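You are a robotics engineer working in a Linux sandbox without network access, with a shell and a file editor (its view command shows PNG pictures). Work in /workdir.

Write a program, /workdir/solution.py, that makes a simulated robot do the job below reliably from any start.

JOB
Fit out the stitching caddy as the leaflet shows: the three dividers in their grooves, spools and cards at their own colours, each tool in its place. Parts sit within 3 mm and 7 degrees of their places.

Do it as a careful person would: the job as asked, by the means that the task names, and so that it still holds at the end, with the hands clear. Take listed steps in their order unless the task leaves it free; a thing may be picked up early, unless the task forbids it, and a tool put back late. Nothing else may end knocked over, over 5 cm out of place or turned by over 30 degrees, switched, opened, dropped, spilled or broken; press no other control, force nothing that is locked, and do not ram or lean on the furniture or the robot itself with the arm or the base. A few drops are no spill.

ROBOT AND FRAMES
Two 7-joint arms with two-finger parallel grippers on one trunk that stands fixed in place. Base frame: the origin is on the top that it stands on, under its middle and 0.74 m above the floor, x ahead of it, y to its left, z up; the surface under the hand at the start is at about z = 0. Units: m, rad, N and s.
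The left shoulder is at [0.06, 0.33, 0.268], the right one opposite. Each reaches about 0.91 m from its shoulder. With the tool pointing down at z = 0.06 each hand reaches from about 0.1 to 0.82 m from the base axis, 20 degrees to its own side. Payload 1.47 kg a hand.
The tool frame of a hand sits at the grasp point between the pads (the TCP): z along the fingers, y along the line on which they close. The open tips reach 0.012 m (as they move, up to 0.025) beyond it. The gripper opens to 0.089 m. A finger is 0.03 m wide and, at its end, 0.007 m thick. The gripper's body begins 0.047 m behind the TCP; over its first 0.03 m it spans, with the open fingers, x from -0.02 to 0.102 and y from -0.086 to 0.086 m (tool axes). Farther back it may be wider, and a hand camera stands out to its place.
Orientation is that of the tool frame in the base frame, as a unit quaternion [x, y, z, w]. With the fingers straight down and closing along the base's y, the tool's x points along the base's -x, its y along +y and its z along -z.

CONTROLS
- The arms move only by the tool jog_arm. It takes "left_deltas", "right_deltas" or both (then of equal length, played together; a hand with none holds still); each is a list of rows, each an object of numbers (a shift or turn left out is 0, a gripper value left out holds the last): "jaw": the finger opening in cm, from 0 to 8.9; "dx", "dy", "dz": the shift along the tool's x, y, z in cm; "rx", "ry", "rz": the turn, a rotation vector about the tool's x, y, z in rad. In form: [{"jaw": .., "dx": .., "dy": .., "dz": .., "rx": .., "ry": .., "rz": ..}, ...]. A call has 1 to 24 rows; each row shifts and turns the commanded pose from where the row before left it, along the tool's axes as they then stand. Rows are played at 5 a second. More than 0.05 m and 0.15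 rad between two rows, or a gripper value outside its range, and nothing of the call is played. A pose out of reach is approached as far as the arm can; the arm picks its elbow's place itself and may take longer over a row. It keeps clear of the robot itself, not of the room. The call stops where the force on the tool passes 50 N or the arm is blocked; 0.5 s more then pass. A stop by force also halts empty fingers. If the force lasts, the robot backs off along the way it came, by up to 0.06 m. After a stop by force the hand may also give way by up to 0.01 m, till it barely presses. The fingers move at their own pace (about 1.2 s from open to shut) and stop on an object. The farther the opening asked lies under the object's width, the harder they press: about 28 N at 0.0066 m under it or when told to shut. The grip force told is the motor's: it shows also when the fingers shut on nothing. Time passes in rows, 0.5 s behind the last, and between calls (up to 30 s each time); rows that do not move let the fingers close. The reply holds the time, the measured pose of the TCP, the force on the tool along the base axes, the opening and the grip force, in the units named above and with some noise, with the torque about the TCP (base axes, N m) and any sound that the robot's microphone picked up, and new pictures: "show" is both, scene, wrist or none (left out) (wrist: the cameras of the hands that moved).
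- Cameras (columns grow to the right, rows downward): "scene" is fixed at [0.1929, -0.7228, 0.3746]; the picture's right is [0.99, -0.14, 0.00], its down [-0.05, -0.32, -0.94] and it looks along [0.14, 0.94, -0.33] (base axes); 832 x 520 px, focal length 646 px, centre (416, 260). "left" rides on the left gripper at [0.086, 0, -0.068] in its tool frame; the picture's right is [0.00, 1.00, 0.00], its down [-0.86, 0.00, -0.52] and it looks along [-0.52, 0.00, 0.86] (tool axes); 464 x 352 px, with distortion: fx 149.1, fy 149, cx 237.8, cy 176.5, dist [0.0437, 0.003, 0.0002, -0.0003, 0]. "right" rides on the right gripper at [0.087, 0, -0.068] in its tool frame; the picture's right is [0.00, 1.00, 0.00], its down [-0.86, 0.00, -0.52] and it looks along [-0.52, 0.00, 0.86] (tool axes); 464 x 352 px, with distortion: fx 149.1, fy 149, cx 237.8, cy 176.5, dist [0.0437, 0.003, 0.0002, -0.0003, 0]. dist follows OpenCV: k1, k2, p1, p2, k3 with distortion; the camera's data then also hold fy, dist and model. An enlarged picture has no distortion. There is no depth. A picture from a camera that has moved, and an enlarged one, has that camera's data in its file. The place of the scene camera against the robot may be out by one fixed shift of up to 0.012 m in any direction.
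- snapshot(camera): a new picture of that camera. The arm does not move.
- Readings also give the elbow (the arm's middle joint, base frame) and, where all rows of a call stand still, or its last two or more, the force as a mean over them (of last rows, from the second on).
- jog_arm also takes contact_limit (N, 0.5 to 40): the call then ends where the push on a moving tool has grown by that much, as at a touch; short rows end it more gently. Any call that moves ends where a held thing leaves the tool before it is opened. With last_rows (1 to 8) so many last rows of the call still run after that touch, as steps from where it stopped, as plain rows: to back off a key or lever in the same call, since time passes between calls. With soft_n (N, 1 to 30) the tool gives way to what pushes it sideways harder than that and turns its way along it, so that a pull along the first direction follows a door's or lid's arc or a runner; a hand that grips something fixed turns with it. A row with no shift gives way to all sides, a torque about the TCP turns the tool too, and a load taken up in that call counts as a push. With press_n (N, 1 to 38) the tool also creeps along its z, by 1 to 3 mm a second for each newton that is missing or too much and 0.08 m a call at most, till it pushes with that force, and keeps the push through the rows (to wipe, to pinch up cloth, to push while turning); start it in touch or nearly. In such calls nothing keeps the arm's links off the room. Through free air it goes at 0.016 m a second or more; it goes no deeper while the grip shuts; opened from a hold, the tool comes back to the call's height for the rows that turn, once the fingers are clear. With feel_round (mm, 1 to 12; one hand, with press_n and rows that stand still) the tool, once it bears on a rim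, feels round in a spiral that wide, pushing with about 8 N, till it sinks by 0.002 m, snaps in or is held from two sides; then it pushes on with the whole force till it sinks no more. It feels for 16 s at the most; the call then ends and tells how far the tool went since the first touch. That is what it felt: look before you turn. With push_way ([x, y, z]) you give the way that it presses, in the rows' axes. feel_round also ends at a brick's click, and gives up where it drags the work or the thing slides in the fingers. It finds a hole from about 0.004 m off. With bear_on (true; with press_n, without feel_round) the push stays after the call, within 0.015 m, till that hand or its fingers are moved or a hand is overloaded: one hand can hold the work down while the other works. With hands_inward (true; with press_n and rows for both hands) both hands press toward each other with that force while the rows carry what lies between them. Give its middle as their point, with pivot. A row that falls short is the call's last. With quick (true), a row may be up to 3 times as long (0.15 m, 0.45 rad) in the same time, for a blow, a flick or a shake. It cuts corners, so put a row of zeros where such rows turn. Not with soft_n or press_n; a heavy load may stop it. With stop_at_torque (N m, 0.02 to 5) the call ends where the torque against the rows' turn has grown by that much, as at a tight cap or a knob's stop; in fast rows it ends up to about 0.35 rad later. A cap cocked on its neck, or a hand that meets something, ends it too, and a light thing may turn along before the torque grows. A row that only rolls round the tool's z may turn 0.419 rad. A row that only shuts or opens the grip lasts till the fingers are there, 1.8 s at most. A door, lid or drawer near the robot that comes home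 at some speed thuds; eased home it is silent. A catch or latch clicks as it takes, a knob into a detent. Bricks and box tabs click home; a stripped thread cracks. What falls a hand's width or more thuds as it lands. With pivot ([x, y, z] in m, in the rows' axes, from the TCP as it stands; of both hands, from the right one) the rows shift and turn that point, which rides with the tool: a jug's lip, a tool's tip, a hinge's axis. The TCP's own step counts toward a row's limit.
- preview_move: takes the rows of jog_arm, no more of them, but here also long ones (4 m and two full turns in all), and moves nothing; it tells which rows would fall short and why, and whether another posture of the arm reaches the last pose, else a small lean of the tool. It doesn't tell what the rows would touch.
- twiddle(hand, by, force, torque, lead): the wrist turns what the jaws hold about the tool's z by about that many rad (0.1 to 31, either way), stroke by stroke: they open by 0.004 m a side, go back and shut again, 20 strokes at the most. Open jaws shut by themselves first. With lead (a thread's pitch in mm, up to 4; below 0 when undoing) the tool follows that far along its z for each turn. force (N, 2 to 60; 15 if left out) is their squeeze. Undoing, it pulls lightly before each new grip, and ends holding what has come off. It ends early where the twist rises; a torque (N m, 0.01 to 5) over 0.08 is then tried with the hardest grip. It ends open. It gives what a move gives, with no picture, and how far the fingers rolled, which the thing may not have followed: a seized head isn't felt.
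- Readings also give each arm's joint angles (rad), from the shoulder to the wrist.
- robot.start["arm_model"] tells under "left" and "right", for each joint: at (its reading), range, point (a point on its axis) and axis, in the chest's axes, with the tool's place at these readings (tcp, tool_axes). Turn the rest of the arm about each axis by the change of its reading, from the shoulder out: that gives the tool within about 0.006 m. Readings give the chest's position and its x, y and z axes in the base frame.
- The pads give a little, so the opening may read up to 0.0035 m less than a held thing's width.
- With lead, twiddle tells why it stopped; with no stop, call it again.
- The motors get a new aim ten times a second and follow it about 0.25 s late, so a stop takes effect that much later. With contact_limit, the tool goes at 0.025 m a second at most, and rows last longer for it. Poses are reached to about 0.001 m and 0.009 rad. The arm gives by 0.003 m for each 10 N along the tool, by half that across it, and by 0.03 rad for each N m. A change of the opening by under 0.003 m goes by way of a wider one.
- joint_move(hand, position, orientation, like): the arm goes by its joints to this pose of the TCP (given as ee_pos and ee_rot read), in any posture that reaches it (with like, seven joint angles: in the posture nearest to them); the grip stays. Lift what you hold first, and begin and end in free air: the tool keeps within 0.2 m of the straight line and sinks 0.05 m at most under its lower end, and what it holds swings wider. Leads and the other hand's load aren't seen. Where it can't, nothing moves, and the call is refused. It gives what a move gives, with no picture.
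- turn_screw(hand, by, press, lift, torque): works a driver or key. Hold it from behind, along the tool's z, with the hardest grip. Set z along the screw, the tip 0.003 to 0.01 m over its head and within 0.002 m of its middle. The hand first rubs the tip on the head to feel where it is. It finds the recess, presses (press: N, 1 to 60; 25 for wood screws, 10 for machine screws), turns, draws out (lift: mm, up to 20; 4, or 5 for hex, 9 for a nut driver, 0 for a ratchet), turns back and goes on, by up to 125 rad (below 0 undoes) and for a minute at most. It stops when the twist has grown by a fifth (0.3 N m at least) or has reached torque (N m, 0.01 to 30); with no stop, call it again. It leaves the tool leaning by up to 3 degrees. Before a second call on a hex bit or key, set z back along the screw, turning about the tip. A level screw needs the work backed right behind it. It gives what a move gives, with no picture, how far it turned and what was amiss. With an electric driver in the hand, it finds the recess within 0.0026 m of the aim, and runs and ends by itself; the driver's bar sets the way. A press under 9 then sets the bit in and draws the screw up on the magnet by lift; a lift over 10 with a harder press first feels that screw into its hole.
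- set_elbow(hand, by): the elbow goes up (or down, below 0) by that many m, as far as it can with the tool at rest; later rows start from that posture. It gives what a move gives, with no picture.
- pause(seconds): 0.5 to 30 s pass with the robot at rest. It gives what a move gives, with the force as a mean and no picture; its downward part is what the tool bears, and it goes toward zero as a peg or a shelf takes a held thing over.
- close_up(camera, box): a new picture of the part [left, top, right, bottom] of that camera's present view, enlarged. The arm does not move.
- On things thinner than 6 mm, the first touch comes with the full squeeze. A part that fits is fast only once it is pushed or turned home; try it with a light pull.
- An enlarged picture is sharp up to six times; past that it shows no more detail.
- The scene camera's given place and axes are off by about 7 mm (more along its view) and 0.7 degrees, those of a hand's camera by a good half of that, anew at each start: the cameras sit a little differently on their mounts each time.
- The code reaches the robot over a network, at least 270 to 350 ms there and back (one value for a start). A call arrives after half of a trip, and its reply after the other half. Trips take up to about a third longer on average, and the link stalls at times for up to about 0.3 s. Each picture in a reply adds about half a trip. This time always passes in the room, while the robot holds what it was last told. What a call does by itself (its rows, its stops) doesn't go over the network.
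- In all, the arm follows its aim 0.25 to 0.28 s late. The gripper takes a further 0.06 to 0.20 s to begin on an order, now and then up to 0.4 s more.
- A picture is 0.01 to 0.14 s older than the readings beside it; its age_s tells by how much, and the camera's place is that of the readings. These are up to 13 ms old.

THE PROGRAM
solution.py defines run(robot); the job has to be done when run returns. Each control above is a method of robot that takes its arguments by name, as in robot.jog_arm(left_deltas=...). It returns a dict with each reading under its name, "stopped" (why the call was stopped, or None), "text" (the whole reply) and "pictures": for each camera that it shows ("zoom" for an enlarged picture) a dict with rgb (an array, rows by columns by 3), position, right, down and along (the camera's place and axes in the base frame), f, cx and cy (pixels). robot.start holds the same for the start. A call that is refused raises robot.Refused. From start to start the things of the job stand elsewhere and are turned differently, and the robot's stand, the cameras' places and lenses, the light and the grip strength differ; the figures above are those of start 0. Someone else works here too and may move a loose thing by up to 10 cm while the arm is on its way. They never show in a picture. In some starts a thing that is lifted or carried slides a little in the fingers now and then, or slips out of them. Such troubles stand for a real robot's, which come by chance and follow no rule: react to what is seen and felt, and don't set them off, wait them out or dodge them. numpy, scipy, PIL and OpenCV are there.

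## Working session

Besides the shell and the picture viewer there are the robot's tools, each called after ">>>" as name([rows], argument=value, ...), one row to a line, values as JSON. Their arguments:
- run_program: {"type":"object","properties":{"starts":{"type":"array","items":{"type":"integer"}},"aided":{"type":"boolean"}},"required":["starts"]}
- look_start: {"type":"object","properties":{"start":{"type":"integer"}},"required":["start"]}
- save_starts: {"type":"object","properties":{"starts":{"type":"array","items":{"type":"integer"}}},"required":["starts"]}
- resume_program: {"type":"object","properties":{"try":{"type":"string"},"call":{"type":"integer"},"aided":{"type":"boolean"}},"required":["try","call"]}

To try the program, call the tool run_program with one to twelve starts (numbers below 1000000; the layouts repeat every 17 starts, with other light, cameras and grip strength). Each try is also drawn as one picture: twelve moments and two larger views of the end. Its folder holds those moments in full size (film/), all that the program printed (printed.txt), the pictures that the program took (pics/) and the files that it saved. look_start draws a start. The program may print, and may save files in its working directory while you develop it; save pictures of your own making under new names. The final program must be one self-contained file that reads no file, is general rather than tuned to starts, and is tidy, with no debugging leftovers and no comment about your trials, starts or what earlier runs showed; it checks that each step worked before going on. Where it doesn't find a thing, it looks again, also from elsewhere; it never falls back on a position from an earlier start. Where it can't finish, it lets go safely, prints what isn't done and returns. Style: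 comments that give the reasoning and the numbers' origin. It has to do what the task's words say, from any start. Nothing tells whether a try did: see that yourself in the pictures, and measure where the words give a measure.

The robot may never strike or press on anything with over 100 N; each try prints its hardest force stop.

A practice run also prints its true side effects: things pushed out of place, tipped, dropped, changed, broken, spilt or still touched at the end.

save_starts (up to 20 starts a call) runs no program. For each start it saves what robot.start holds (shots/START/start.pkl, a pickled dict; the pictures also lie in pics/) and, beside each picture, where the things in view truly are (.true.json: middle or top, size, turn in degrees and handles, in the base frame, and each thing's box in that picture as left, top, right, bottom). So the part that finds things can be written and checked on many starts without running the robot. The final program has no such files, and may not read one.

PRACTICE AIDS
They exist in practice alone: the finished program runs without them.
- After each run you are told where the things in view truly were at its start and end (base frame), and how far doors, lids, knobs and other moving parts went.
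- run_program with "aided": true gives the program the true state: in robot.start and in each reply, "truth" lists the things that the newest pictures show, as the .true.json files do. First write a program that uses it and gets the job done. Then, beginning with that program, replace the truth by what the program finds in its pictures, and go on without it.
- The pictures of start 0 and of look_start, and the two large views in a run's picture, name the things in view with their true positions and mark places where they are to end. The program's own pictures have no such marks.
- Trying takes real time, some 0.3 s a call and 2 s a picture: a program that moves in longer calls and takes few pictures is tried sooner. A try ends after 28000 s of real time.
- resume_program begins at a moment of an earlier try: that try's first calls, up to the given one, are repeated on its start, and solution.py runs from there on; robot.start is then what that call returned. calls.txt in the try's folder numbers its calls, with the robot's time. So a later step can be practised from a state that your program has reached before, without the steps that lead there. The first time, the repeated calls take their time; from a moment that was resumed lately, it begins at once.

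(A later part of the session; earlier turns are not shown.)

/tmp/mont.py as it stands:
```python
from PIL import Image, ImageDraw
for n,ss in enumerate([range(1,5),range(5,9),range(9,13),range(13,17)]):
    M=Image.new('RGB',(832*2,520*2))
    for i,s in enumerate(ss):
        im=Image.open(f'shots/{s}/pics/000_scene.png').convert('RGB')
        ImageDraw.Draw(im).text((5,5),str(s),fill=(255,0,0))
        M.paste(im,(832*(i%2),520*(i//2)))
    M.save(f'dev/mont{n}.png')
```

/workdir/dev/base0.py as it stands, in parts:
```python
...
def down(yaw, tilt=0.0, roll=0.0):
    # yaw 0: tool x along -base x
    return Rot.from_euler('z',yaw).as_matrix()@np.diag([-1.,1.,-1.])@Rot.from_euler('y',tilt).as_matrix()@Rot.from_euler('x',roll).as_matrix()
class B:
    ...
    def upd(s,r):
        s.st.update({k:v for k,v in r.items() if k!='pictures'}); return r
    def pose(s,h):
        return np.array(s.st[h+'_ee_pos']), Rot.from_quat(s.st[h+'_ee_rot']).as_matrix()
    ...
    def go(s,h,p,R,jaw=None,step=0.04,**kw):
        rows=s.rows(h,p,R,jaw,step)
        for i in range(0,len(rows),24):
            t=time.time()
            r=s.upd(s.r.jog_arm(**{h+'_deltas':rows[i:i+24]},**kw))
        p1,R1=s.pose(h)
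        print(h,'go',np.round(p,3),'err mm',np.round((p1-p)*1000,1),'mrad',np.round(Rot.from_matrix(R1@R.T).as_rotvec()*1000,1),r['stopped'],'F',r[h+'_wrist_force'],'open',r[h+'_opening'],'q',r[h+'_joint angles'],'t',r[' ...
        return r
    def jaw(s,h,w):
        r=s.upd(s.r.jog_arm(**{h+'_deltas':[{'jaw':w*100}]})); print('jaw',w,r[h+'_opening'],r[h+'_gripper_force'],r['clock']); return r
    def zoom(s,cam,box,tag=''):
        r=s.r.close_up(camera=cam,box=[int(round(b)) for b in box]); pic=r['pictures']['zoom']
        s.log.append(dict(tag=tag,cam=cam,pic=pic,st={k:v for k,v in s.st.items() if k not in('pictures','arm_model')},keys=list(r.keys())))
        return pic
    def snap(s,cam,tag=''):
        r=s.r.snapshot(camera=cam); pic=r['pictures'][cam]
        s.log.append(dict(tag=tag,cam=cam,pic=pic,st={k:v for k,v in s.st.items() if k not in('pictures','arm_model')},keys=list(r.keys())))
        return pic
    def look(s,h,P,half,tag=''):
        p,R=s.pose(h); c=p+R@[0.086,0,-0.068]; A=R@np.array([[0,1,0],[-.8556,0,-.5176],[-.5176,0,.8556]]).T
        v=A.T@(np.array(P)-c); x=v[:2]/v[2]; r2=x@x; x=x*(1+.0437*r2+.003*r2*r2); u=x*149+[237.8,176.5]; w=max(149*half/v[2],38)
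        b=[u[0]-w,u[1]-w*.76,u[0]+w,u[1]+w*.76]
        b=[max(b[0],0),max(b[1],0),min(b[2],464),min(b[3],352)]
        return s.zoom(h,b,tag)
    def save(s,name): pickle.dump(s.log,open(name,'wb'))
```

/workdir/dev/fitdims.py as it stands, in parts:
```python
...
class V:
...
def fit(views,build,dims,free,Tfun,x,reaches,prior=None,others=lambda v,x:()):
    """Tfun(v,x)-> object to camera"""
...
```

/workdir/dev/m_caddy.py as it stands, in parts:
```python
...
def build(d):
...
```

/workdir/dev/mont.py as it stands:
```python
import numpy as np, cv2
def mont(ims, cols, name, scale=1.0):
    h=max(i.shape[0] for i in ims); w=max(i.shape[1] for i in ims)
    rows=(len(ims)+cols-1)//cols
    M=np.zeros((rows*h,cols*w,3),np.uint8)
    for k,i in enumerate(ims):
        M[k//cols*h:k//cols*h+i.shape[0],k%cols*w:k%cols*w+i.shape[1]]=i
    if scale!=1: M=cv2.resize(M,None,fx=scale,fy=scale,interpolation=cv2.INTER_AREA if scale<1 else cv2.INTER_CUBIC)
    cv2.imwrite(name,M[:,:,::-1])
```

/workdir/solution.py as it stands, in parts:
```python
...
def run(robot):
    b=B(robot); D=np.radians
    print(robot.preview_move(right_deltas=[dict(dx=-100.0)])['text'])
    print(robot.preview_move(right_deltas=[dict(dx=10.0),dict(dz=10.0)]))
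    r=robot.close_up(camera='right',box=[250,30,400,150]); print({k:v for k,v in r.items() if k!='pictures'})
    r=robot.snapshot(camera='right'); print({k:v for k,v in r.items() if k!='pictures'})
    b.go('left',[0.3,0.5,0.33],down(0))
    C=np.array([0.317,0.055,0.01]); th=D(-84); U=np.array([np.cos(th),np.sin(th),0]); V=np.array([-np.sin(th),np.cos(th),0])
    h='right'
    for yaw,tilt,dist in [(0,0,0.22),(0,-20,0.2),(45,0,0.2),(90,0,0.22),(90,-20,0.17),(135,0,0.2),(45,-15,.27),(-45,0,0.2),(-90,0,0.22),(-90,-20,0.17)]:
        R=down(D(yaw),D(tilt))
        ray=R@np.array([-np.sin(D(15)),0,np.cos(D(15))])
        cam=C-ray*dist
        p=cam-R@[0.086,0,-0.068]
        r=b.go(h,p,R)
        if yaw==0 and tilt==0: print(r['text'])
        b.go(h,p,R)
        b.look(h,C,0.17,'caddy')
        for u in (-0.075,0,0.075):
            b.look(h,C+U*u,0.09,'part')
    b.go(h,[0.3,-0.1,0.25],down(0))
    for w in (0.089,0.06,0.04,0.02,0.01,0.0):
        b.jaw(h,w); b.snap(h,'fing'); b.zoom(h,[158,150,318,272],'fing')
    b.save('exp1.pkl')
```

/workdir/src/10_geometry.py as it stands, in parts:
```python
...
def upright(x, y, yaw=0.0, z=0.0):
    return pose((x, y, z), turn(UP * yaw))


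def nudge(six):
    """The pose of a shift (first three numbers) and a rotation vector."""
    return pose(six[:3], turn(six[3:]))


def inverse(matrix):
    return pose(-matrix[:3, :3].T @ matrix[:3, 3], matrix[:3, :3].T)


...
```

View /workdir/dev/a.png

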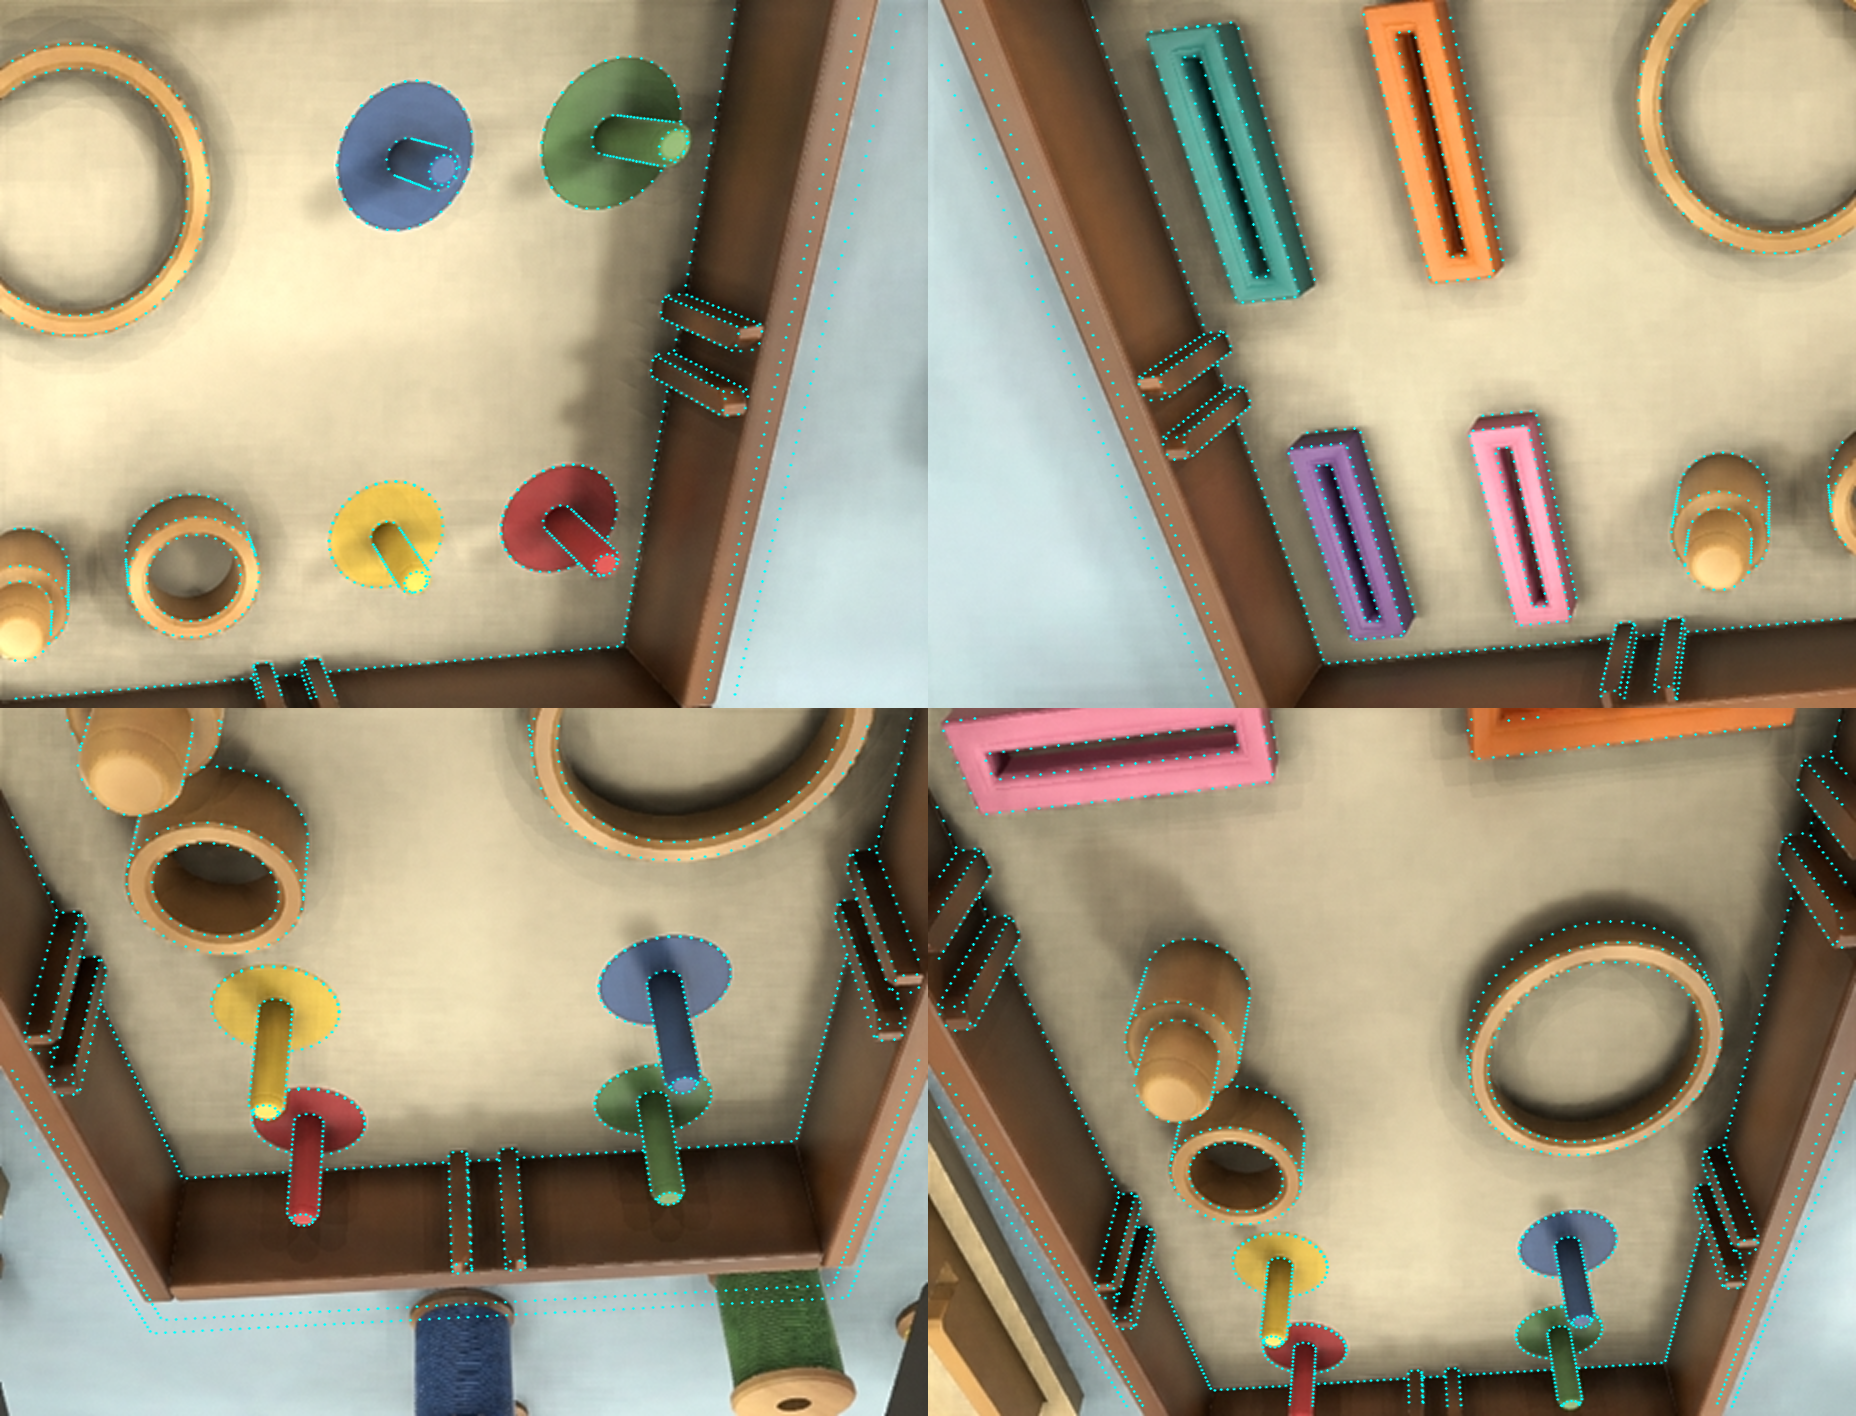

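```bash
cd /workdir; cat > dev/m_caddy2.py <<'E'
from m_caddy import *
x,dims=pickle.load(open('dev/caddy.pkl','rb')); dims.update(H=38.8,L=120,W=75)
views=[V(e) for e in pickle.load(open('runs/004_start0/exp1.pkl','rb')) if e['tag'] in('caddy','part')]
Tf=lambda v,x: inverse(v.T@nudge(x[:6]))@upright(.317+x[6],.055+x[7],np.radians(-84)+x[8])
x,dims=fit(views,build,dims,list(dims),Tf,x,[1.5,1,0.7])
pickle.dump((x,dims),open('dev/caddy2.pkl','wb')); sh=build(dims)
import io,contextlib
for k in range(10):
    Tg=lambda v,y: inverse(v.T@nudge(x[:6]))@upright(.317+x[6],.055+x[7],np.radians(-84)+x[8])@nudge(y)
    with contextlib.redirect_stdout(io.StringIO()) as f: y,_=fit(views[4*k:4*k+4],build,dims,[],Tg,np.zeros(6),[1,0.7])
    print(k,(y*1000).round(2),f.getvalue().splitlines()[1][:30])
E
time python3 dev/m_caddy2.py
```

```text
1.5 63594 med res 0.341 [-2.86  2.19 -3.14  1.41  1.5   4.89  1.34 -0.02 -9.74]
1 65129 med res 0.329 [-2.86  2.25 -3.32  1.54  1.51  4.89  1.34 -0.04 -9.71]
0.7 64916 med res 0.329 [-2.87  2.26 -3.34  1.53  1.53  4.91  1.35 -0.04 -9.72]
{'L': (119.65, 0.02), 'W': (74.65, 0.01), 'Li': (113.22, 0.02), 'Wi': (68.18, 0.01), 'F': (8.68, 0.01), 'H': (36.51, 0.02), 'ribd': (4.03, 0.01), 'rib0': (3.53, 0.01), 'rib1': (7.44, 0.01), 'ribH': (36.61, 0.03), 'ribH2': (36.54, 0.04), 'du': (38.05, 0.01), 'p1': (-95.07, 0.02), 'p2': (-59.05, 0.01), 'row': (36.03, 0.01), 'row2': (36.03, 0.01), 'disc': (11.9, 0.0), 'pegr': (3.11, 0.0), 'pegH': (32.66, 0.02), 'pegc': (1.77, 0.05), 'pegt': (2.16, 0.01), 's1': (59.0, 0.01), 's2': (95.04, 0.02), 'sw': (1.62, 0.0), 'bw': (5.84, 0.0), 'sl': (17.79, 0.02), 'bl': (21.86, 0.01), 'bH': (17.32, 0.01), 'bu': (-0.08, 0.01), 'bv': (-35.94, 0.01), 'bo': (23.24, 0.01), 'bi': (19.69, 0.01), 'bh': (15.91, 0.02), 'nu': (-17.09, 0.01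), 'nv': (36.03, 0.01), 'no': (13.28, 0.01), 'ni': (9.54, 0.01), 'nh': (21.86, 0.02), 'tu': (18.02, 0.01), 'tv': (36.09, 0.01), 't1': (9.41, 0.01), 'th1': (28.69, 0.03), 't2': (6.13, 0.01), 'th2': (40.94, 0.06), 't3': (4.98, 0.05)}
per view [0.27 0.3  0.28 0.28 0.29 0.3  0.34 0.42 0.3  0.46 0.43 0.52 0.3  0.33
 0.34 0.41 0.31 0.45 0.42 0.35 0.26 0.39 0.32 0.3  0.25 0.33 0.28 0.42
 0.3  0.37 0.35 0.34 0.25 0.35 0.39 0.43 0.29 0.39 0.48 0.43]
0 [-0.07  0.07  0.13 -1.11 -0.24 -0.12] 0.7 6293 med res 0.236 [-0.07 
1 [ 0.05 -0.18  0.06  0.37 -0.32  0.23] 0.7 6746 med res 0.302 [ 0.05 
2 [ 0.17 -0.05 -0.12 -1.53 -1.35  0.05] 0.7 6173 med res 0.256 [ 0.17 
3 [ 0.06 -0.06 -0.04 -1.69 -1.49  0.19] 0.7 6395 med res 0.295 [ 0.06 
4 [-0.16 -0.06 -0.26 -3.09 -0.88  1.17] 0.7 7100 med res 0.252 [-0.16 
5 [-0.12  0.08  0.06 -2.44 -0.86  0.43] 0.7 6688 med res 0.25 [-0.12  
6 [-0.06  0.15 -0.13  0.73  0.4  -0.17] 0.7 6262 med res 0.266 [-0.06 
7 [-0.03  0.16 -0.08  0.55 -1.03 -0.16] 0.7 6099 med res 0.285 [-0.03 
8 [ 0.06  0.01  0.04  1.16 -1.21 -0.53] 0.7 6383 med res 0.315 [ 0.06 
9 [-0.32 -0.1   0.09  2.73 -2.01  0.88] 0.7 7190 med res 0.299 [-0.32 
real	0m43.429s
user	1m3.323s
sys	0m0.830s
```

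```bash
cd /workdir; cat dev/base0.py > solution.py; cat >> solution.py <<'E'
def run(robot):
    b=B(robot); D=np.radians
    def view(h,C,yaw,tilt,dist,halves,tag,off=15):
        R=down(D(yaw),D(tilt)); ray=R@np.array([-np.sin(D(off)),0,np.cos(D(off))])
        p=np.array(C)-ray*dist-R@[0.086,0,-0.068]
        b.go(h,p,R)
        for P,half,t in halves: b.look(h,P,half,t)
    C=np.array([0.317,0.055,0.01])
    b.go('right',[0.3,-0.35,0.33],down(0))
    h='left'
    sp=[0.308,0.257,0.02]; sp2=[0.229,0.229,0.02]; pin=[0.449,0.222,0.024]
    parts=[(sp,0.04,'spool'),(sp2,0.04,'spool2'),(pin,0.045,'pin')]
    for yaw,tilt,dist in [(0,0,0.22),(0,30,0.25),(90,0,0.22),(90,-20,0.2),(180,0,0.22),(230,0,0.22),(270,25,0.22)]:
        if yaw>90 and tilt==0 and yaw==180: b.go(h,[0.3,0.1,0.2],down(D(135)))
        view(h,C,yaw,tilt,dist,[(C,0.15,'caddy'),([0.43,0.113,0.014],0.09,'short'),([0.476,0.03,0.037],0.14,'handle')],'')
    for yaw,tilt,dist in [(270,0,0.2),(270,35,0.22),(180,0,0.2),(90,30,0.22),(0,0,0.2),(0,30,0.22)]:
        view(h,[0.33,0.24,0.02],yaw,tilt,dist,parts,'')
    b.go(h,[0.3,0.4,0.33],down(0))
    h='right'
    parts=[([0.295,-0.18,0.02],0.08,'cards'),([0.331,-0.203,0.023],0.04,'card'),([0.363,-0.246,0.034],0.055,'needle'),([0.222,-0.247,0.011],0.03,'thimble')]
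    b.go(h,[0.3,-0.2,0.25],down(0))
    for yaw,tilt,dist in [(0,0,0.2),(0,30,0.22),(-45,20,0.2),(-90,0,0.2),(-90,35,0.22),(-180,0,0.2),(-270,30,0.22)]:
        view(h,[0.295,-0.2,0.02],yaw,tilt,dist,parts,'')
    for yaw,tilt,dist in [(-270,0,0.2),(-180,0,0.25),(-90,0,0.22),(0,0,0.2),(0,35,0.25)]:
        view(h,[0.44,0.0,0.02],yaw,tilt,dist,[([0.43,-0.053,0.014],0.09,'shortb'),([0.476,0.03,0.037],0.14,'handle'),([0.45,0.03,0.01],0.2,'rack')],'',off=20)
    # fingers of the right hand seen by the left camera
    b.go(h,[0.3,0.0,0.2],down(0))
    b.go('left',[0.3,0.27,0.25],down(D(90)))
    b.go('left',[0.3,0.27,0.25],down(D(180)))
    b.go('left',[0.3,0.27,0.2],down(D(270)))
    b.go('left',[0.3,0.25,0.2],down(D(270),D(35)))
    for yaw in (0,-90):
        b.go(h,[0.3,0.0,0.14],down(D(yaw)))
        for w in (0.089,0.06,0.04,0.02,0.0):
            b.jaw(h,w); b.look('left',[0.3,0,0.18],0.13,'side'); b.log[-1]['own']=b.zoom('right',[128,150,348,318],'fing')
    b.go('left',[0.3,0.4,0.3],down(D(270)))
    b.go(h,[0.2,-0.1,0.1],down(0))
    def step(tag,n,**row):
        p0,R0=b.pose(h); out=[]
        for i in range(n):
            r=b.upd(robot.jog_arm(right_deltas=[row])); p,R=b.pose(h)
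            out.append(list(np.round(R0.T@(p-p0)*1000,1))+list(np.round(Rot.from_matrix(R0.T@R).as_rotvec()*1000).astype(int)))
        print(tag,row); print(' | '.join(' '.join(str(v) for v in o) for o in out))
    step('x',8,dx=0.03); step('x',10,dx=-0.03); step('y',8,dy=0.03); step('y',10,dy=-0.03); step('z',8,dz=0.03); step('z',10,dz=-0.03)
    step('rz',8,rz=0.003); step('rz',10,rz=-0.003); step('ry',8,ry=0.003); step('ry',10,ry=-0.003); step('none',4,dx=0.0)
    for w in (0.0,0.03,0.05,0.089):
        b.go(h,[0.15,-0.1,0.04],down(0),jaw=w); b.jaw(h,w)
        r=b.go(h,[0.15,-0.1,0.005],down(0),step=0.002,contact_limit=3.0); print(r['text'].splitlines()[:3],r['right_ee_pos'])
        r=b.upd(robot.pause(seconds=0.5)); print(r['right_ee_pos'],r['right_wrist_force']); b.snap(h,'touch')
    b.go(h,[0.15,-0.1,0.1],down(0))
    b.save('exp2.pkl')
E
```

```text
(no output)
```

>>> run_program(starts=[0])

```text
start 0: the program crashed; ended at 137 s after 119 calls; force stops 0; side effects: none; picture: runs/005_start0/film.png
truly, at the start (base frame, m): stitching caddy middle [0.317, 0.055, 0.021], turned -84.0 degrees; handle divider middle [0.476, 0.03, 0.037], turned -90.0 degrees; short divider middle [0.43, 0.113, 0.014], turned -90.0 degrees; short divider middle [0.43, -0.053, 0.014], turned -90.0 degrees; silk spool middle [0.299, 0.33, 0.02], turned 86.0 degrees; silk spool middle [0.168, 0.26, 0.02], turned 158.0 degrees; silk spool middle [0.229, 0.229, 0.02], turned 137.0 degrees; silk spool middle [0.308, 0.257, 0.02], turned 162.0 degrees; floss card middle [0.259, -0.203, 0.023], turned -90.0 degrees; floss card middle [0.259, -0.157, 0.023], turned -90.0 degrees; floss card middle [0.331, -0.203, 0.023], turned -90.0 degrees; floss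 card middle [0.331, -0.157, 0.023], turned -90.0 degrees; barrel pincushion middle [0.449, 0.222, 0.024], turned 96.0 degrees; needle case middle [0.363, -0.246, 0.034], turned -77.0 degrees; steel thimble middle [0.222, -0.247, 0.011], turned -178.0 degrees; caddy leaflet middle [0.629, 0.011, 0.133], turned -89.0 degrees
truly, at the end (base frame, m): stitching caddy middle [0.317, 0.055, 0.021], turned -84.0 degrees; handle divider middle [0.476, 0.03, 0.037], turned -90.0 degrees; short divider middle [0.43, 0.113, 0.014], turned -90.0 degrees; short divider middle [0.43, -0.053, 0.014], turned -90.0 degrees; silk spool middle [0.299, 0.33, 0.02], turned 86.0 degrees; silk spool middle [0.168, 0.26, 0.02], turned 158.0 degrees; silk spool middle [0.229, 0.229, 0.02], turned 137.0 degrees; silk spool middle [0.308, 0.257, 0.02], turned 162.0 degrees; floss card middle [0.259, -0.203, 0.023], turned -90.0 degrees; floss card middle [0.259, -0.157, 0.023], turned -90.0 degrees; floss card middle [0.331, -0.203, 0.023], turned -90.0 degrees; floss card middle [0.331, -0.157, 0.023], turned -90.0 degrees; barrel pincushion middle [0.449, 0.222, 0.024], turned 96.0 degrees; needle case middle [0.363, -0.246, 0.034], turned -77.0 degrees; steel thimble middle [0.222, -0.247, 0.011], turned -178.0 degrees; folded t-shirt middle [0.345, 0.516, 0.03], turned -89.0 degrees
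 0.339, 1.042, 0.475] t 101.3
right go [ 0.44  -0.011  0.159] err mm [ 0.7 -1.3  0.2] mrad [ 2.8  0.  -2.8] None F [-0.6, 0.1, 1.1] open 0.0887 q [-1.609, -0.25, 2.257, 2.044, 0.237, 0.949, -1.044] t 106.4
right go [0.458 0.    0.14 ] err mm [-0.2  0.2  0.4] mrad [-4.  0.  2.] None F [-0.3, -0.2, -0.2] open 0.0887 q [-1.861, -0.309, 2.51, 1.981, 0.223, 0.923, -2.608] t 111.5
right go [0.536 0.    0.156] err mm [ 0.3 -0.2 -2.6] mrad [-1.9  0.4  0.6] None F [0.2, -0.7, -0.7] open 0.0887 q [-2.567, -1.166, 2.737, 0.485, 0.623, 2.086, -2.69] t 115.1
right go [0.3 0.  0.2] err mm [2.2 0.3 1.6] mrad [2. 2. 4.] None F [-0.9, 0.5, 0.4] open 0.0887 q [-1.375, 0.243, 2.354, 2.299, -0.197, 1.025, -2.047] t 119.7
left go [0.3  0.27 0.25] err mm [-0.7  0.1 -1.1] mrad [-2.8  5.7 -5.7] None F [-0.4, -0.3, 0.1] open 0.0888 q [0.681, -0.878, -0.332, 2.635, -0.253, 1.365, -1.058] t 124.1
left go [0.3  0.27 0.25] err mm [-0.9  0.   0.9] mrad [-2.  0.  6.] None F [-0.3, -0.4, 1.1] open 0.0888 q [0.251, -0.829, -0.005, 2.642, -0.002, 1.33, 0.253] t 127.8
left go [0.3  0.27 0.2 ] err mm [0.9 0.  0.5] mrad [ 2.8 -8.5  2.8] None F [-0.1, -0.2, -0.3] open 0.0888 q [-0.134, -0.853, 0.339, 2.77, 0.267, 1.201, 1.569] t 131.5
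left go [0.3  0.25 0.2 ] err mm [-0.7  0.6  1.2] mrad [-1.8  7.5 -5. ] None F [-0.7, -0.1, 0.1] open 0.0888 q [-0.262, -0.709, 0.894, 2.588, -0.017, 1.325, 1.99] t 133.5
right go [0.3  0.   0.14] err mm [-2.   0.4 -0.7] mrad [-2. -4. -8.] None F [-0.4, 0.3, 0.4] open 0.0887 q [-1.312, 0.127, 2.269, 2.405, -0.14, 0.822, -2.08] t 135.6
jaw 0.089 0.0887 0.2 136.6
Traceback (most recent call last):
  File "solution.py", line 82, in run
    b.jaw(h,w); b.look('left',[0.3,0,0.18],0.13,'side'); b.log[-1]['own']=b.zoom('right',[128,150,348,318],'fing')
                ~~~~~~^^^^^^^^^^^^^^^^^^^^^^^^^^^^^^^^^
  File "solution.py", line 46, in look
    return s.zoom(h,b,tag)
           ~~~~~~^^^^^^^^^
  File "solution.py", line 34, in zoom
    r=s.r.close_up(camera=cam,box=[int(round(b)) for b in box]); pic=r['pictures']['zoom']
Refused: 630 is not a number from 0 to 352
```

```bash
cd /workdir; grep -v '^jaw' runs/005*/printed.txt | awk '/ go / && /None/ && !/open 0.0[0-7]/{ split($0,a,"err mm"); n++; if ($0 ~ /[0-9][0-9]\.[0-9 ]*\] mrad|err mm \[ *-?[0-9][0-9]\./) print; next} {print}' | cut -c1-420
```

```text
Traceback (most recent call last):
  File "solution.py", line 82, in run
    b.jaw(h,w); b.look('left',[0.3,0,0.18],0.13,'side'); b.log[-1]['own']=b.zoom('right',[128,150,348,318],'fing')
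                ~~~~~~^^^^^^^^^^^^^^^^^^^^^^^^^^^^^^^^^
  File "solution.py", line 46, in look
    return s.zoom(h,b,tag)
           ~~~~~~^^^^^^^^^
  File "solution.py", line 34, in zoom
    r=s.r.close_up(camera=cam,box=[int(round(b)) for b in box]); pic=r['pictures']['zoom']
Refused: 630 is not a number from 0 to 352
```

```bash
cd /workdir; python3 - <<'E'
s=open('solution.py').read()
s=s.replace("R=down(D(yaw),D(tilt)); ray","R=down(D(yaw),D(-tilt)); ray").replace("down(D(270),D(35))","down(D(270),D(-45))").replace("[0.3,0.25,0.2]","[0.3,0.17,0.2]")
s=s.replace("        return s.zoom(h,b,tag)","        if b[2]-b[0]<20 or b[3]-b[1]<20: return None\n        return s.zoom(h,b,tag)")
s=s.replace("; b.log[-1]['own']=b.zoom(","; b.zoom(")
s=s.replace("(0,30,0.25),(90,0,0.22),(90,-20,0.2)","(0,30,0.25),(90,0,0.22),(90,20,0.2),(90,-25,0.25)")
open('solution.py','w').write(s)
E
```

```text
(no output)
```

>>> run_program(starts=[0])

```text
start 0: the program ran to its end; ended at 298 s after 268 calls; force stops 0; side effects: none; picture: runs/006_start0/film.png
truly, at the start (base frame, m): stitching caddy middle [0.317, 0.055, 0.021], turned -84.0 degrees; handle divider middle [0.476, 0.03, 0.037], turned -90.0 degrees; short divider middle [0.43, 0.113, 0.014], turned -90.0 degrees; short divider middle [0.43, -0.053, 0.014], turned -90.0 degrees; silk spool middle [0.299, 0.33, 0.02], turned 86.0 degrees; silk spool middle [0.168, 0.26, 0.02], turned 158.0 degrees; silk spool middle [0.229, 0.229, 0.02], turned 137.0 degrees; silk spool middle [0.308, 0.257, 0.02], turned 162.0 degrees; floss card middle [0.259, -0.203, 0.023], turned -90.0 degrees; floss card middle [0.259, -0.157, 0.023], turned -90.0 degrees; floss card middle [0.331, -0.203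, 0.023], turned -90.0 degrees; floss card middle [0.331, -0.157, 0.023], turned -90.0 degrees; barrel pincushion middle [0.449, 0.222, 0.024], turned 96.0 degrees; needle case middle [0.363, -0.246, 0.034], turned -77.0 degrees; steel thimble middle [0.222, -0.247, 0.011], turned -178.0 degrees; caddy leaflet middle [0.629, 0.011, 0.133], turned -89.0 degrees
truly, at the end (base frame, m): stitching caddy middle [0.317, 0.055, 0.021], turned -84.0 degrees; handle divider middle [0.476, 0.03, 0.037], turned -90.0 degrees; short divider middle [0.43, 0.113, 0.014], turned -90.0 degrees; short divider middle [0.43, -0.053, 0.014], turned -90.0 degrees; silk spool middle [0.299, 0.33, 0.02], turned 86.0 degrees; silk spool middle [0.168, 0.26, 0.02], turned 158.0 degrees; silk spool middle [0.229, 0.229, 0.02], turned 137.0 degrees; silk spool middle [0.308, 0.257, 0.02], turned 162.0 degrees; floss card middle [0.259, -0.203, 0.023], turned -90.0 degrees; floss card middle [0.259, -0.157, 0.023], turned -90.0 degrees; floss card middle [0.331, -0.203, 0.023], turned -90.0 degrees; floss card middle [0.331, -0.157, 0.023], turned -90.0 degrees; barrel pincushion middle [0.449, 0.222, 0.024], turned 96.0 degrees; needle case middle [0.363, -0.246, 0.034], turned -77.0 degrees; steel thimble middle [0.222, -0.247, 0.011], turned -178.0 degrees; folded t-shirt middle [0.345, 0.516, 0.03], turned -89.0 degrees
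 0.9] open 0.0 q [1.401, -0.258, -0.265, 3.033, -0.185, 0.363, -1.826] t 271.5
['clock: 271.5', 'left_ee_pos: [0.3012, 0.4001, 0.3003]', 'left_ee_rot: [0.708, 0.706, -0.001, -0.001]'] [0.1496, -0.1004, 0.0244]
[0.1496, -0.1004, 0.0244] [0.5, 0.1, 0.0]
right go [ 0.15 -0.1   0.04] err mm [ 0.7 -0.8  0.3] mrad [2. 2. 0.] None F [-0.1, 0.1, -0.2] open 0.0299 q [1.388, -0.349, -0.258, 3.03, -0.194, 0.456, -1.824] t 274.8
jaw 0.03 0.0299 0.1 275.8
right go [ 0.15  -0.1    0.005] err mm [ 0.5  0.  19.9] mrad [0. 2. 0.] stopped in row 10 (right hand): the force on the tool changed by as much as was asked; the commanded pose now lies on the row's line, as far along as the tool got F [-0.4, 0.8, 1.7] open 0.0299 q [1.4, -0.258, -0.264, 3.03, -0.183, 0.367, -1.827] t 278.6
['clock: 278.6', 'left_ee_pos: [0.3012, 0.4001, 0.3003]', 'left_ee_rot: [0.708, 0.706, -0.001, -0.001]'] [0.1505, -0.1, 0.0249]
[0.1505, -0.1, 0.0249] [-0.3, -0.5, 0.1]
right go [ 0.15 -0.1   0.04] err mm [-1.2  0.  -0.3] mrad [-6. -6.  0.] None F [0.3, 0.6, 0.3] open 0.0501 q [1.386, -0.34, -0.237, 3.026, -0.199, 0.456, -1.801] t 282.0
jaw 0.05 0.0501 0.0 283.0
right go [ 0.15  -0.1    0.005] err mm [ 0.  -0.2 18. ] mrad [-4.  2.  0.] stopped in row 11 (right hand): the force on the tool changed by as much as was asked; the commanded pose now lies on the row's line, as far along as the tool got F [0.7, -1.0, 1.2] open 0.0501 q [1.4, -0.244, -0.26, 3.028, -0.18, 0.36, -1.827] t 286.0
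['clock: 286.0', 'left_ee_pos: [0.3012, 0.4001, 0.3003]', 'left_ee_rot: [0.708, 0.706, -0.001, -0.001]'] [0.15, -0.1002, 0.023]
[0.15, -0.1001, 0.023] [0.0, 0.0, 0.3]
right go [ 0.15 -0.1   0.04] err mm [ 0.9  0.7 -0.5] mrad [6. 0. 0.] None F [-0.7, 0.2, -0.9] open 0.0889 q [1.386, -0.339, -0.251, 3.028, -0.188, 0.445, -1.824] t 289.3
jaw 0.089 0.0889 0.1 290.4
right go [ 0.15  -0.1    0.005] err mm [-0.9  0.2  7.4] mrad [0. 0. 0.] stopped in row 16 (right hand): the force on the tool changed by as much as was asked; the commanded pose now lies on the row's line, as far along as the tool got F [0.2, 0.4, 0.3] open 0.0889 q [1.41, -0.183, -0.264, 3.032, -0.164, 0.29, -1.833] t 294.4
['clock: 294.4', 'left_ee_pos: [0.3012, 0.4001, 0.3003]', 'left_ee_rot: [0.708, 0.706, -0.001, -0.001]'] [0.1491, -0.0998, 0.0124]
[0.149, -0.1, 0.0124] [0.7, -0.8, -0.2]
right go [ 0.15 -0.1   0.1 ] err mm [-0.7  0.3  0.3] mrad [ 2. -2. -2.] None F [0.3, 0.5, 0.5] open 0.0889 q [1.375, -0.614, -0.211, 2.974, -0.173, 0.777, -1.813] t 297.7
```

```bash
cd /workdir; grep -v '^jaw' runs/006*/printed.txt | awk '/ go / && /None/ && !/open 0.0[0-7]/{ if ($0 ~ /err mm \[[^]]*[0-9][0-9]\./) print; next} {print}' | cut -c1-420
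```

```text
right go [0.3  0.   0.14] err mm [-0.6  0.6  0.7] mrad [ 4.2  1.4 -2.8] None F [0.4, 0.6, -0.3] open 0.0002 q [1.059, -0.082, -0.117, 2.403, -0.007, 0.817, -0.621] t 149.5
x {'dx': 0.03}
0.7 0.7 -1.1 0 0 2 | 0.6 0.5 -0.9 2 0 2 | 0.6 0.5 -1.0 2 0 2 | 1.6 0.7 -0.9 2 0 2 | 1.5 0.7 -0.9 2 0 2 | 1.5 0.7 -0.9 2 0 2 | 1.6 -0.4 -0.9 0 0 2 | 1.7 -0.6 -0.8 2 0 2
x {'dx': -0.03}
0.0 0.0 0.0 0 0 0 | 0.0 0.0 0.0 0 0 0 | -1.1 0.0 -0.2 0 0 0 | -1.0 0.0 -0.2 0 0 0 | -1.0 0.0 -0.2 0 0 0 | -1.0 0.0 -0.2 0 0 0 | -1.0 0.0 -0.1 0 0 0 | -2.1 1.0 0.1 0 0 0 | -2.1 1.0 0.1 0 0 0 | -3.1 1.0 -1.2 -2 0 0
y {'dy': 0.03}
0.1 -0.1 0.2 2 0 0 | 0.1 -0.1 0.2 2 0 0 | 0.8 1.2 0.1 2 0 0 | -0.3 0.8 0.1 2 0 0 | -0.2 0.9 0.1 2 0 0 | -0.2 0.9 0.1 2 0 0 | 0.8 2.0 0.4 2 0 0 | -0.4 1.9 0.3 2 0 0
y {'dy': -0.03}
0.1 -0.0 -0.0 0 0 0 | 0.3 -1.0 -0.3 -2 0 0 | 0.3 -1.0 -0.3 0 0 0 | 0.3 -1.0 -0.3 0 0 0 | 0.3 -1.0 -0.3 0 0 0 | 0.2 -1.9 0.0 -2 0 0 | 0.2 -1.8 0.0 0 0 0 | 0.3 -1.8 0.0 0 0 0 | 0.3 -1.8 0.0 0 0 0 | 0.3 -1.8 0.0 0 0 0
z {'dz': 0.03}
-0.0 -0.1 0.0 0 0 0 | 0.0 -0.3 1.0 0 0 0 | -0.1 -0.1 0.8 0 0 0 | 1.0 0.0 1.0 0 0 0 | 1.2 -1.0 2.1 0 0 0 | 1.1 -0.8 1.9 0 0 0 | 1.1 -0.8 1.9 0 0 0 | 1.1 -0.8 1.9 0 0 0
z {'dz': -0.03}
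-1.2 0.6 0.2 0 0 0 | -1.1 0.6 0.2 0 0 0 | -1.0 -0.6 -0.7 -2 0 0 | -1.0 -0.6 -0.7 0 0 0 | -1.0 -0.6 -0.7 0 0 0 | 0.1 -0.2 -1.7 -2 0 0 | -0.0 -0.3 -1.6 0 0 0 | -0.0 0.8 -1.5 0 0 0 | 0.1 0.8 -1.5 0 0 0 | 0.1 0.9 -2.6 -2 0 0
rz {'rz': 0.003}
0.1 -1.3 0.1 2 0 0 | 0.1 -1.2 0.0 2 0 0 | 0.1 -1.2 0.0 2 0 0 | -1.2 -1.1 0.2 0 -2 8 | -1.1 -1.1 0.3 2 -2 8 | -1.1 -1.2 1.2 2 -2 8 | -1.1 -1.1 1.1 0 -2 18 | -0.9 -1.2 0.1 0 -2 18
rz {'rz': -0.003}
0.0 0.0 0.1 2 0 0 | 0.0 0.0 0.1 2 0 0 | 1.0 0.2 0.3 2 0 -10 | 1.0 0.2 0.2 2 0 -10 | 1.0 0.2 0.2 0 0 -10 | -0.4 -0.2 0.1 0 2 -18 | -0.3 -0.2 0.2 0 2 -18 | -0.3 -0.2 0.1 0 2 -18 | -0.4 0.3 0.1 0 2 -26 | -0.3 0.1 0.2 0 2 -26
ry {'ry': 0.003}
-0.2 0.1 0.0 -2 8 -2 | -0.1 -0.0 0.1 0 8 -2 | -0.2 -0.0 0.1 0 8 -2 | 0.0 -0.2 0.3 4 14 -2 | -0.1 -0.1 0.2 4 12 -2 | -0.2 -0.1 0.3 2 22 -2 | -0.2 -0.1 0.3 2 22 -2 | -0.2 -0.1 0.3 2 22 -2
ry {'ry': -0.003}
0.0 0.0 0.0 0 0 0 | 0.0 0.0 0.0 0 0 0 | 0.0 0.0 0.0 0 0 0 | 0.0 0.0 0.0 0 -10 2 | 0.0 0.0 0.0 0 -10 2 | 0.1 0.0 0.0 0 -10 2 | 0.1 0.0 0.0 2 -18 0 | 0.1 0.0 0.0 2 -18 0 | 0.2 0.0 0.0 2 -18 0 | 0.3 0.1 -1.0 2 -26 0
none {'dx': 0.0}
0.0 0.0 0.0 0 0 0 | 0.0 0.0 0.0 0 0 0 | 0.0 0.0 0.0 0 0 0 | 0.0 0.0 0.0 0 0 0
right go [ 0.15  -0.1    0.005] err mm [-0.4 -0.4 19.4] mrad [2. 2. 0.] stopped in row 9 (right hand): the force on the tool changed by as much as was asked; the commanded pose now lies on the row's line, as far along as the tool got F [-0.4, 0.3, 0.9] open 0.0 q [1.401, -0.258, -0.265, 3.033, -0.185, 0.363, -1.826] t 271.5
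['clock: 271.5', 'left_ee_pos: [0.3012, 0.4001, 0.3003]', 'left_ee_rot: [0.708, 0.706, -0.001, -0.001]'] [0.1496, -0.1004, 0.0244]
[0.1496, -0.1004, 0.0244] [0.5, 0.1, 0.0]
right go [ 0.15 -0.1   0.04] err mm [ 0.7 -0.8  0.3] mrad [2. 2. 0.] None F [-0.1, 0.1, -0.2] open 0.0299 q [1.388, -0.349, -0.258, 3.03, -0.194, 0.456, -1.824] t 274.8
right go [ 0.15  -0.1    0.005] err mm [ 0.5  0.  19.9] mrad [0. 2. 0.] stopped in row 10 (right hand): the force on the tool changed by as much as was asked; the commanded pose now lies on the row's line, as far along as the tool got F [-0.4, 0.8, 1.7] open 0.0299 q [1.4, -0.258, -0.264, 3.03, -0.183, 0.367, -1.827] t 278.6
['clock: 278.6', 'left_ee_pos: [0.3012, 0.4001, 0.3003]', 'left_ee_rot: [0.708, 0.706, -0.001, -0.001]'] [0.1505, -0.1, 0.0249]
[0.1505, -0.1, 0.0249] [-0.3, -0.5, 0.1]
right go [ 0.15 -0.1   0.04] err mm [-1.2  0.  -0.3] mrad [-6. -6.  0.] None F [0.3, 0.6, 0.3] open 0.0501 q [1.386, -0.34, -0.237, 3.026, -0.199, 0.456, -1.801] t 282.0
right go [ 0.15  -0.1    0.005] err mm [ 0.  -0.2 18. ] mrad [-4.  2.  0.] stopped in row 11 (right hand): the force on the tool changed by as much as was asked; the commanded pose now lies on the row's line, as far along as the tool got F [0.7, -1.0, 1.2] open 0.0501 q [1.4, -0.244, -0.26, 3.028, -0.18, 0.36, -1.827] t 286.0
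['clock: 286.0', 'left_ee_pos: [0.3012, 0.4001, 0.3003]', 'left_ee_rot: [0.708, 0.706, -0.001, -0.001]'] [0.15, -0.1002, 0.023]
[0.15, -0.1001, 0.023] [0.0, 0.0, 0.3]
right go [ 0.15  -0.1    0.005] err mm [-0.9  0.2  7.4] mrad [0. 0. 0.] stopped in row 16 (right hand): the force on the tool changed by as much as was asked; the commanded pose now lies on the row's line, as far along as the tool got F [0.2, 0.4, 0.3] open 0.0889 q [1.41, -0.183, -0.264, 3.032, -0.164, 0.29, -1.833] t 294.4
['clock: 294.4', 'left_ee_pos: [0.3012, 0.4001, 0.3003]', 'left_ee_rot: [0.708, 0.706, -0.001, -0.001]'] [0.1491, -0.0998, 0.0124]
[0.149, -0.1, 0.0124] [0.7, -0.8, -0.2]
```

```bash
cd /workdir; python3 - <<'E'
import pickle,sys,numpy as np,collections
sys.path.insert(0,'dev')
from mont import mont
L=pickle.load(open('runs/006_start0/exp2.pkl','rb'))
T=collections.defaultdict(list)
for i,e in enumerate(L): T[e['tag']].append(i)
print({k:len(v) for k,v in T.items()})
g=lambda t,k:L[T[t][k]]['pic']['rgb']
mont([g('spool',1),g('pin',1),g('needle',4),g('thimble',6),g('card',4),g('card',1),g('shortb',4),g('handle',-1)],4,'dev/a.png',0.85)
mont([g('side',0),g('side',2),g('side',4),g('side',7)],4,'dev/b.png',0.85)
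E
```

```text
{'caddy': 8, 'short': 8, 'handle': 13, 'spool': 6, 'spool2': 6, 'pin': 5, 'cards': 7, 'card': 7, 'needle': 7, 'thimble': 7, 'shortb': 5, 'rack': 5, 'side': 10, 'fing': 10, 'touch': 4}
```

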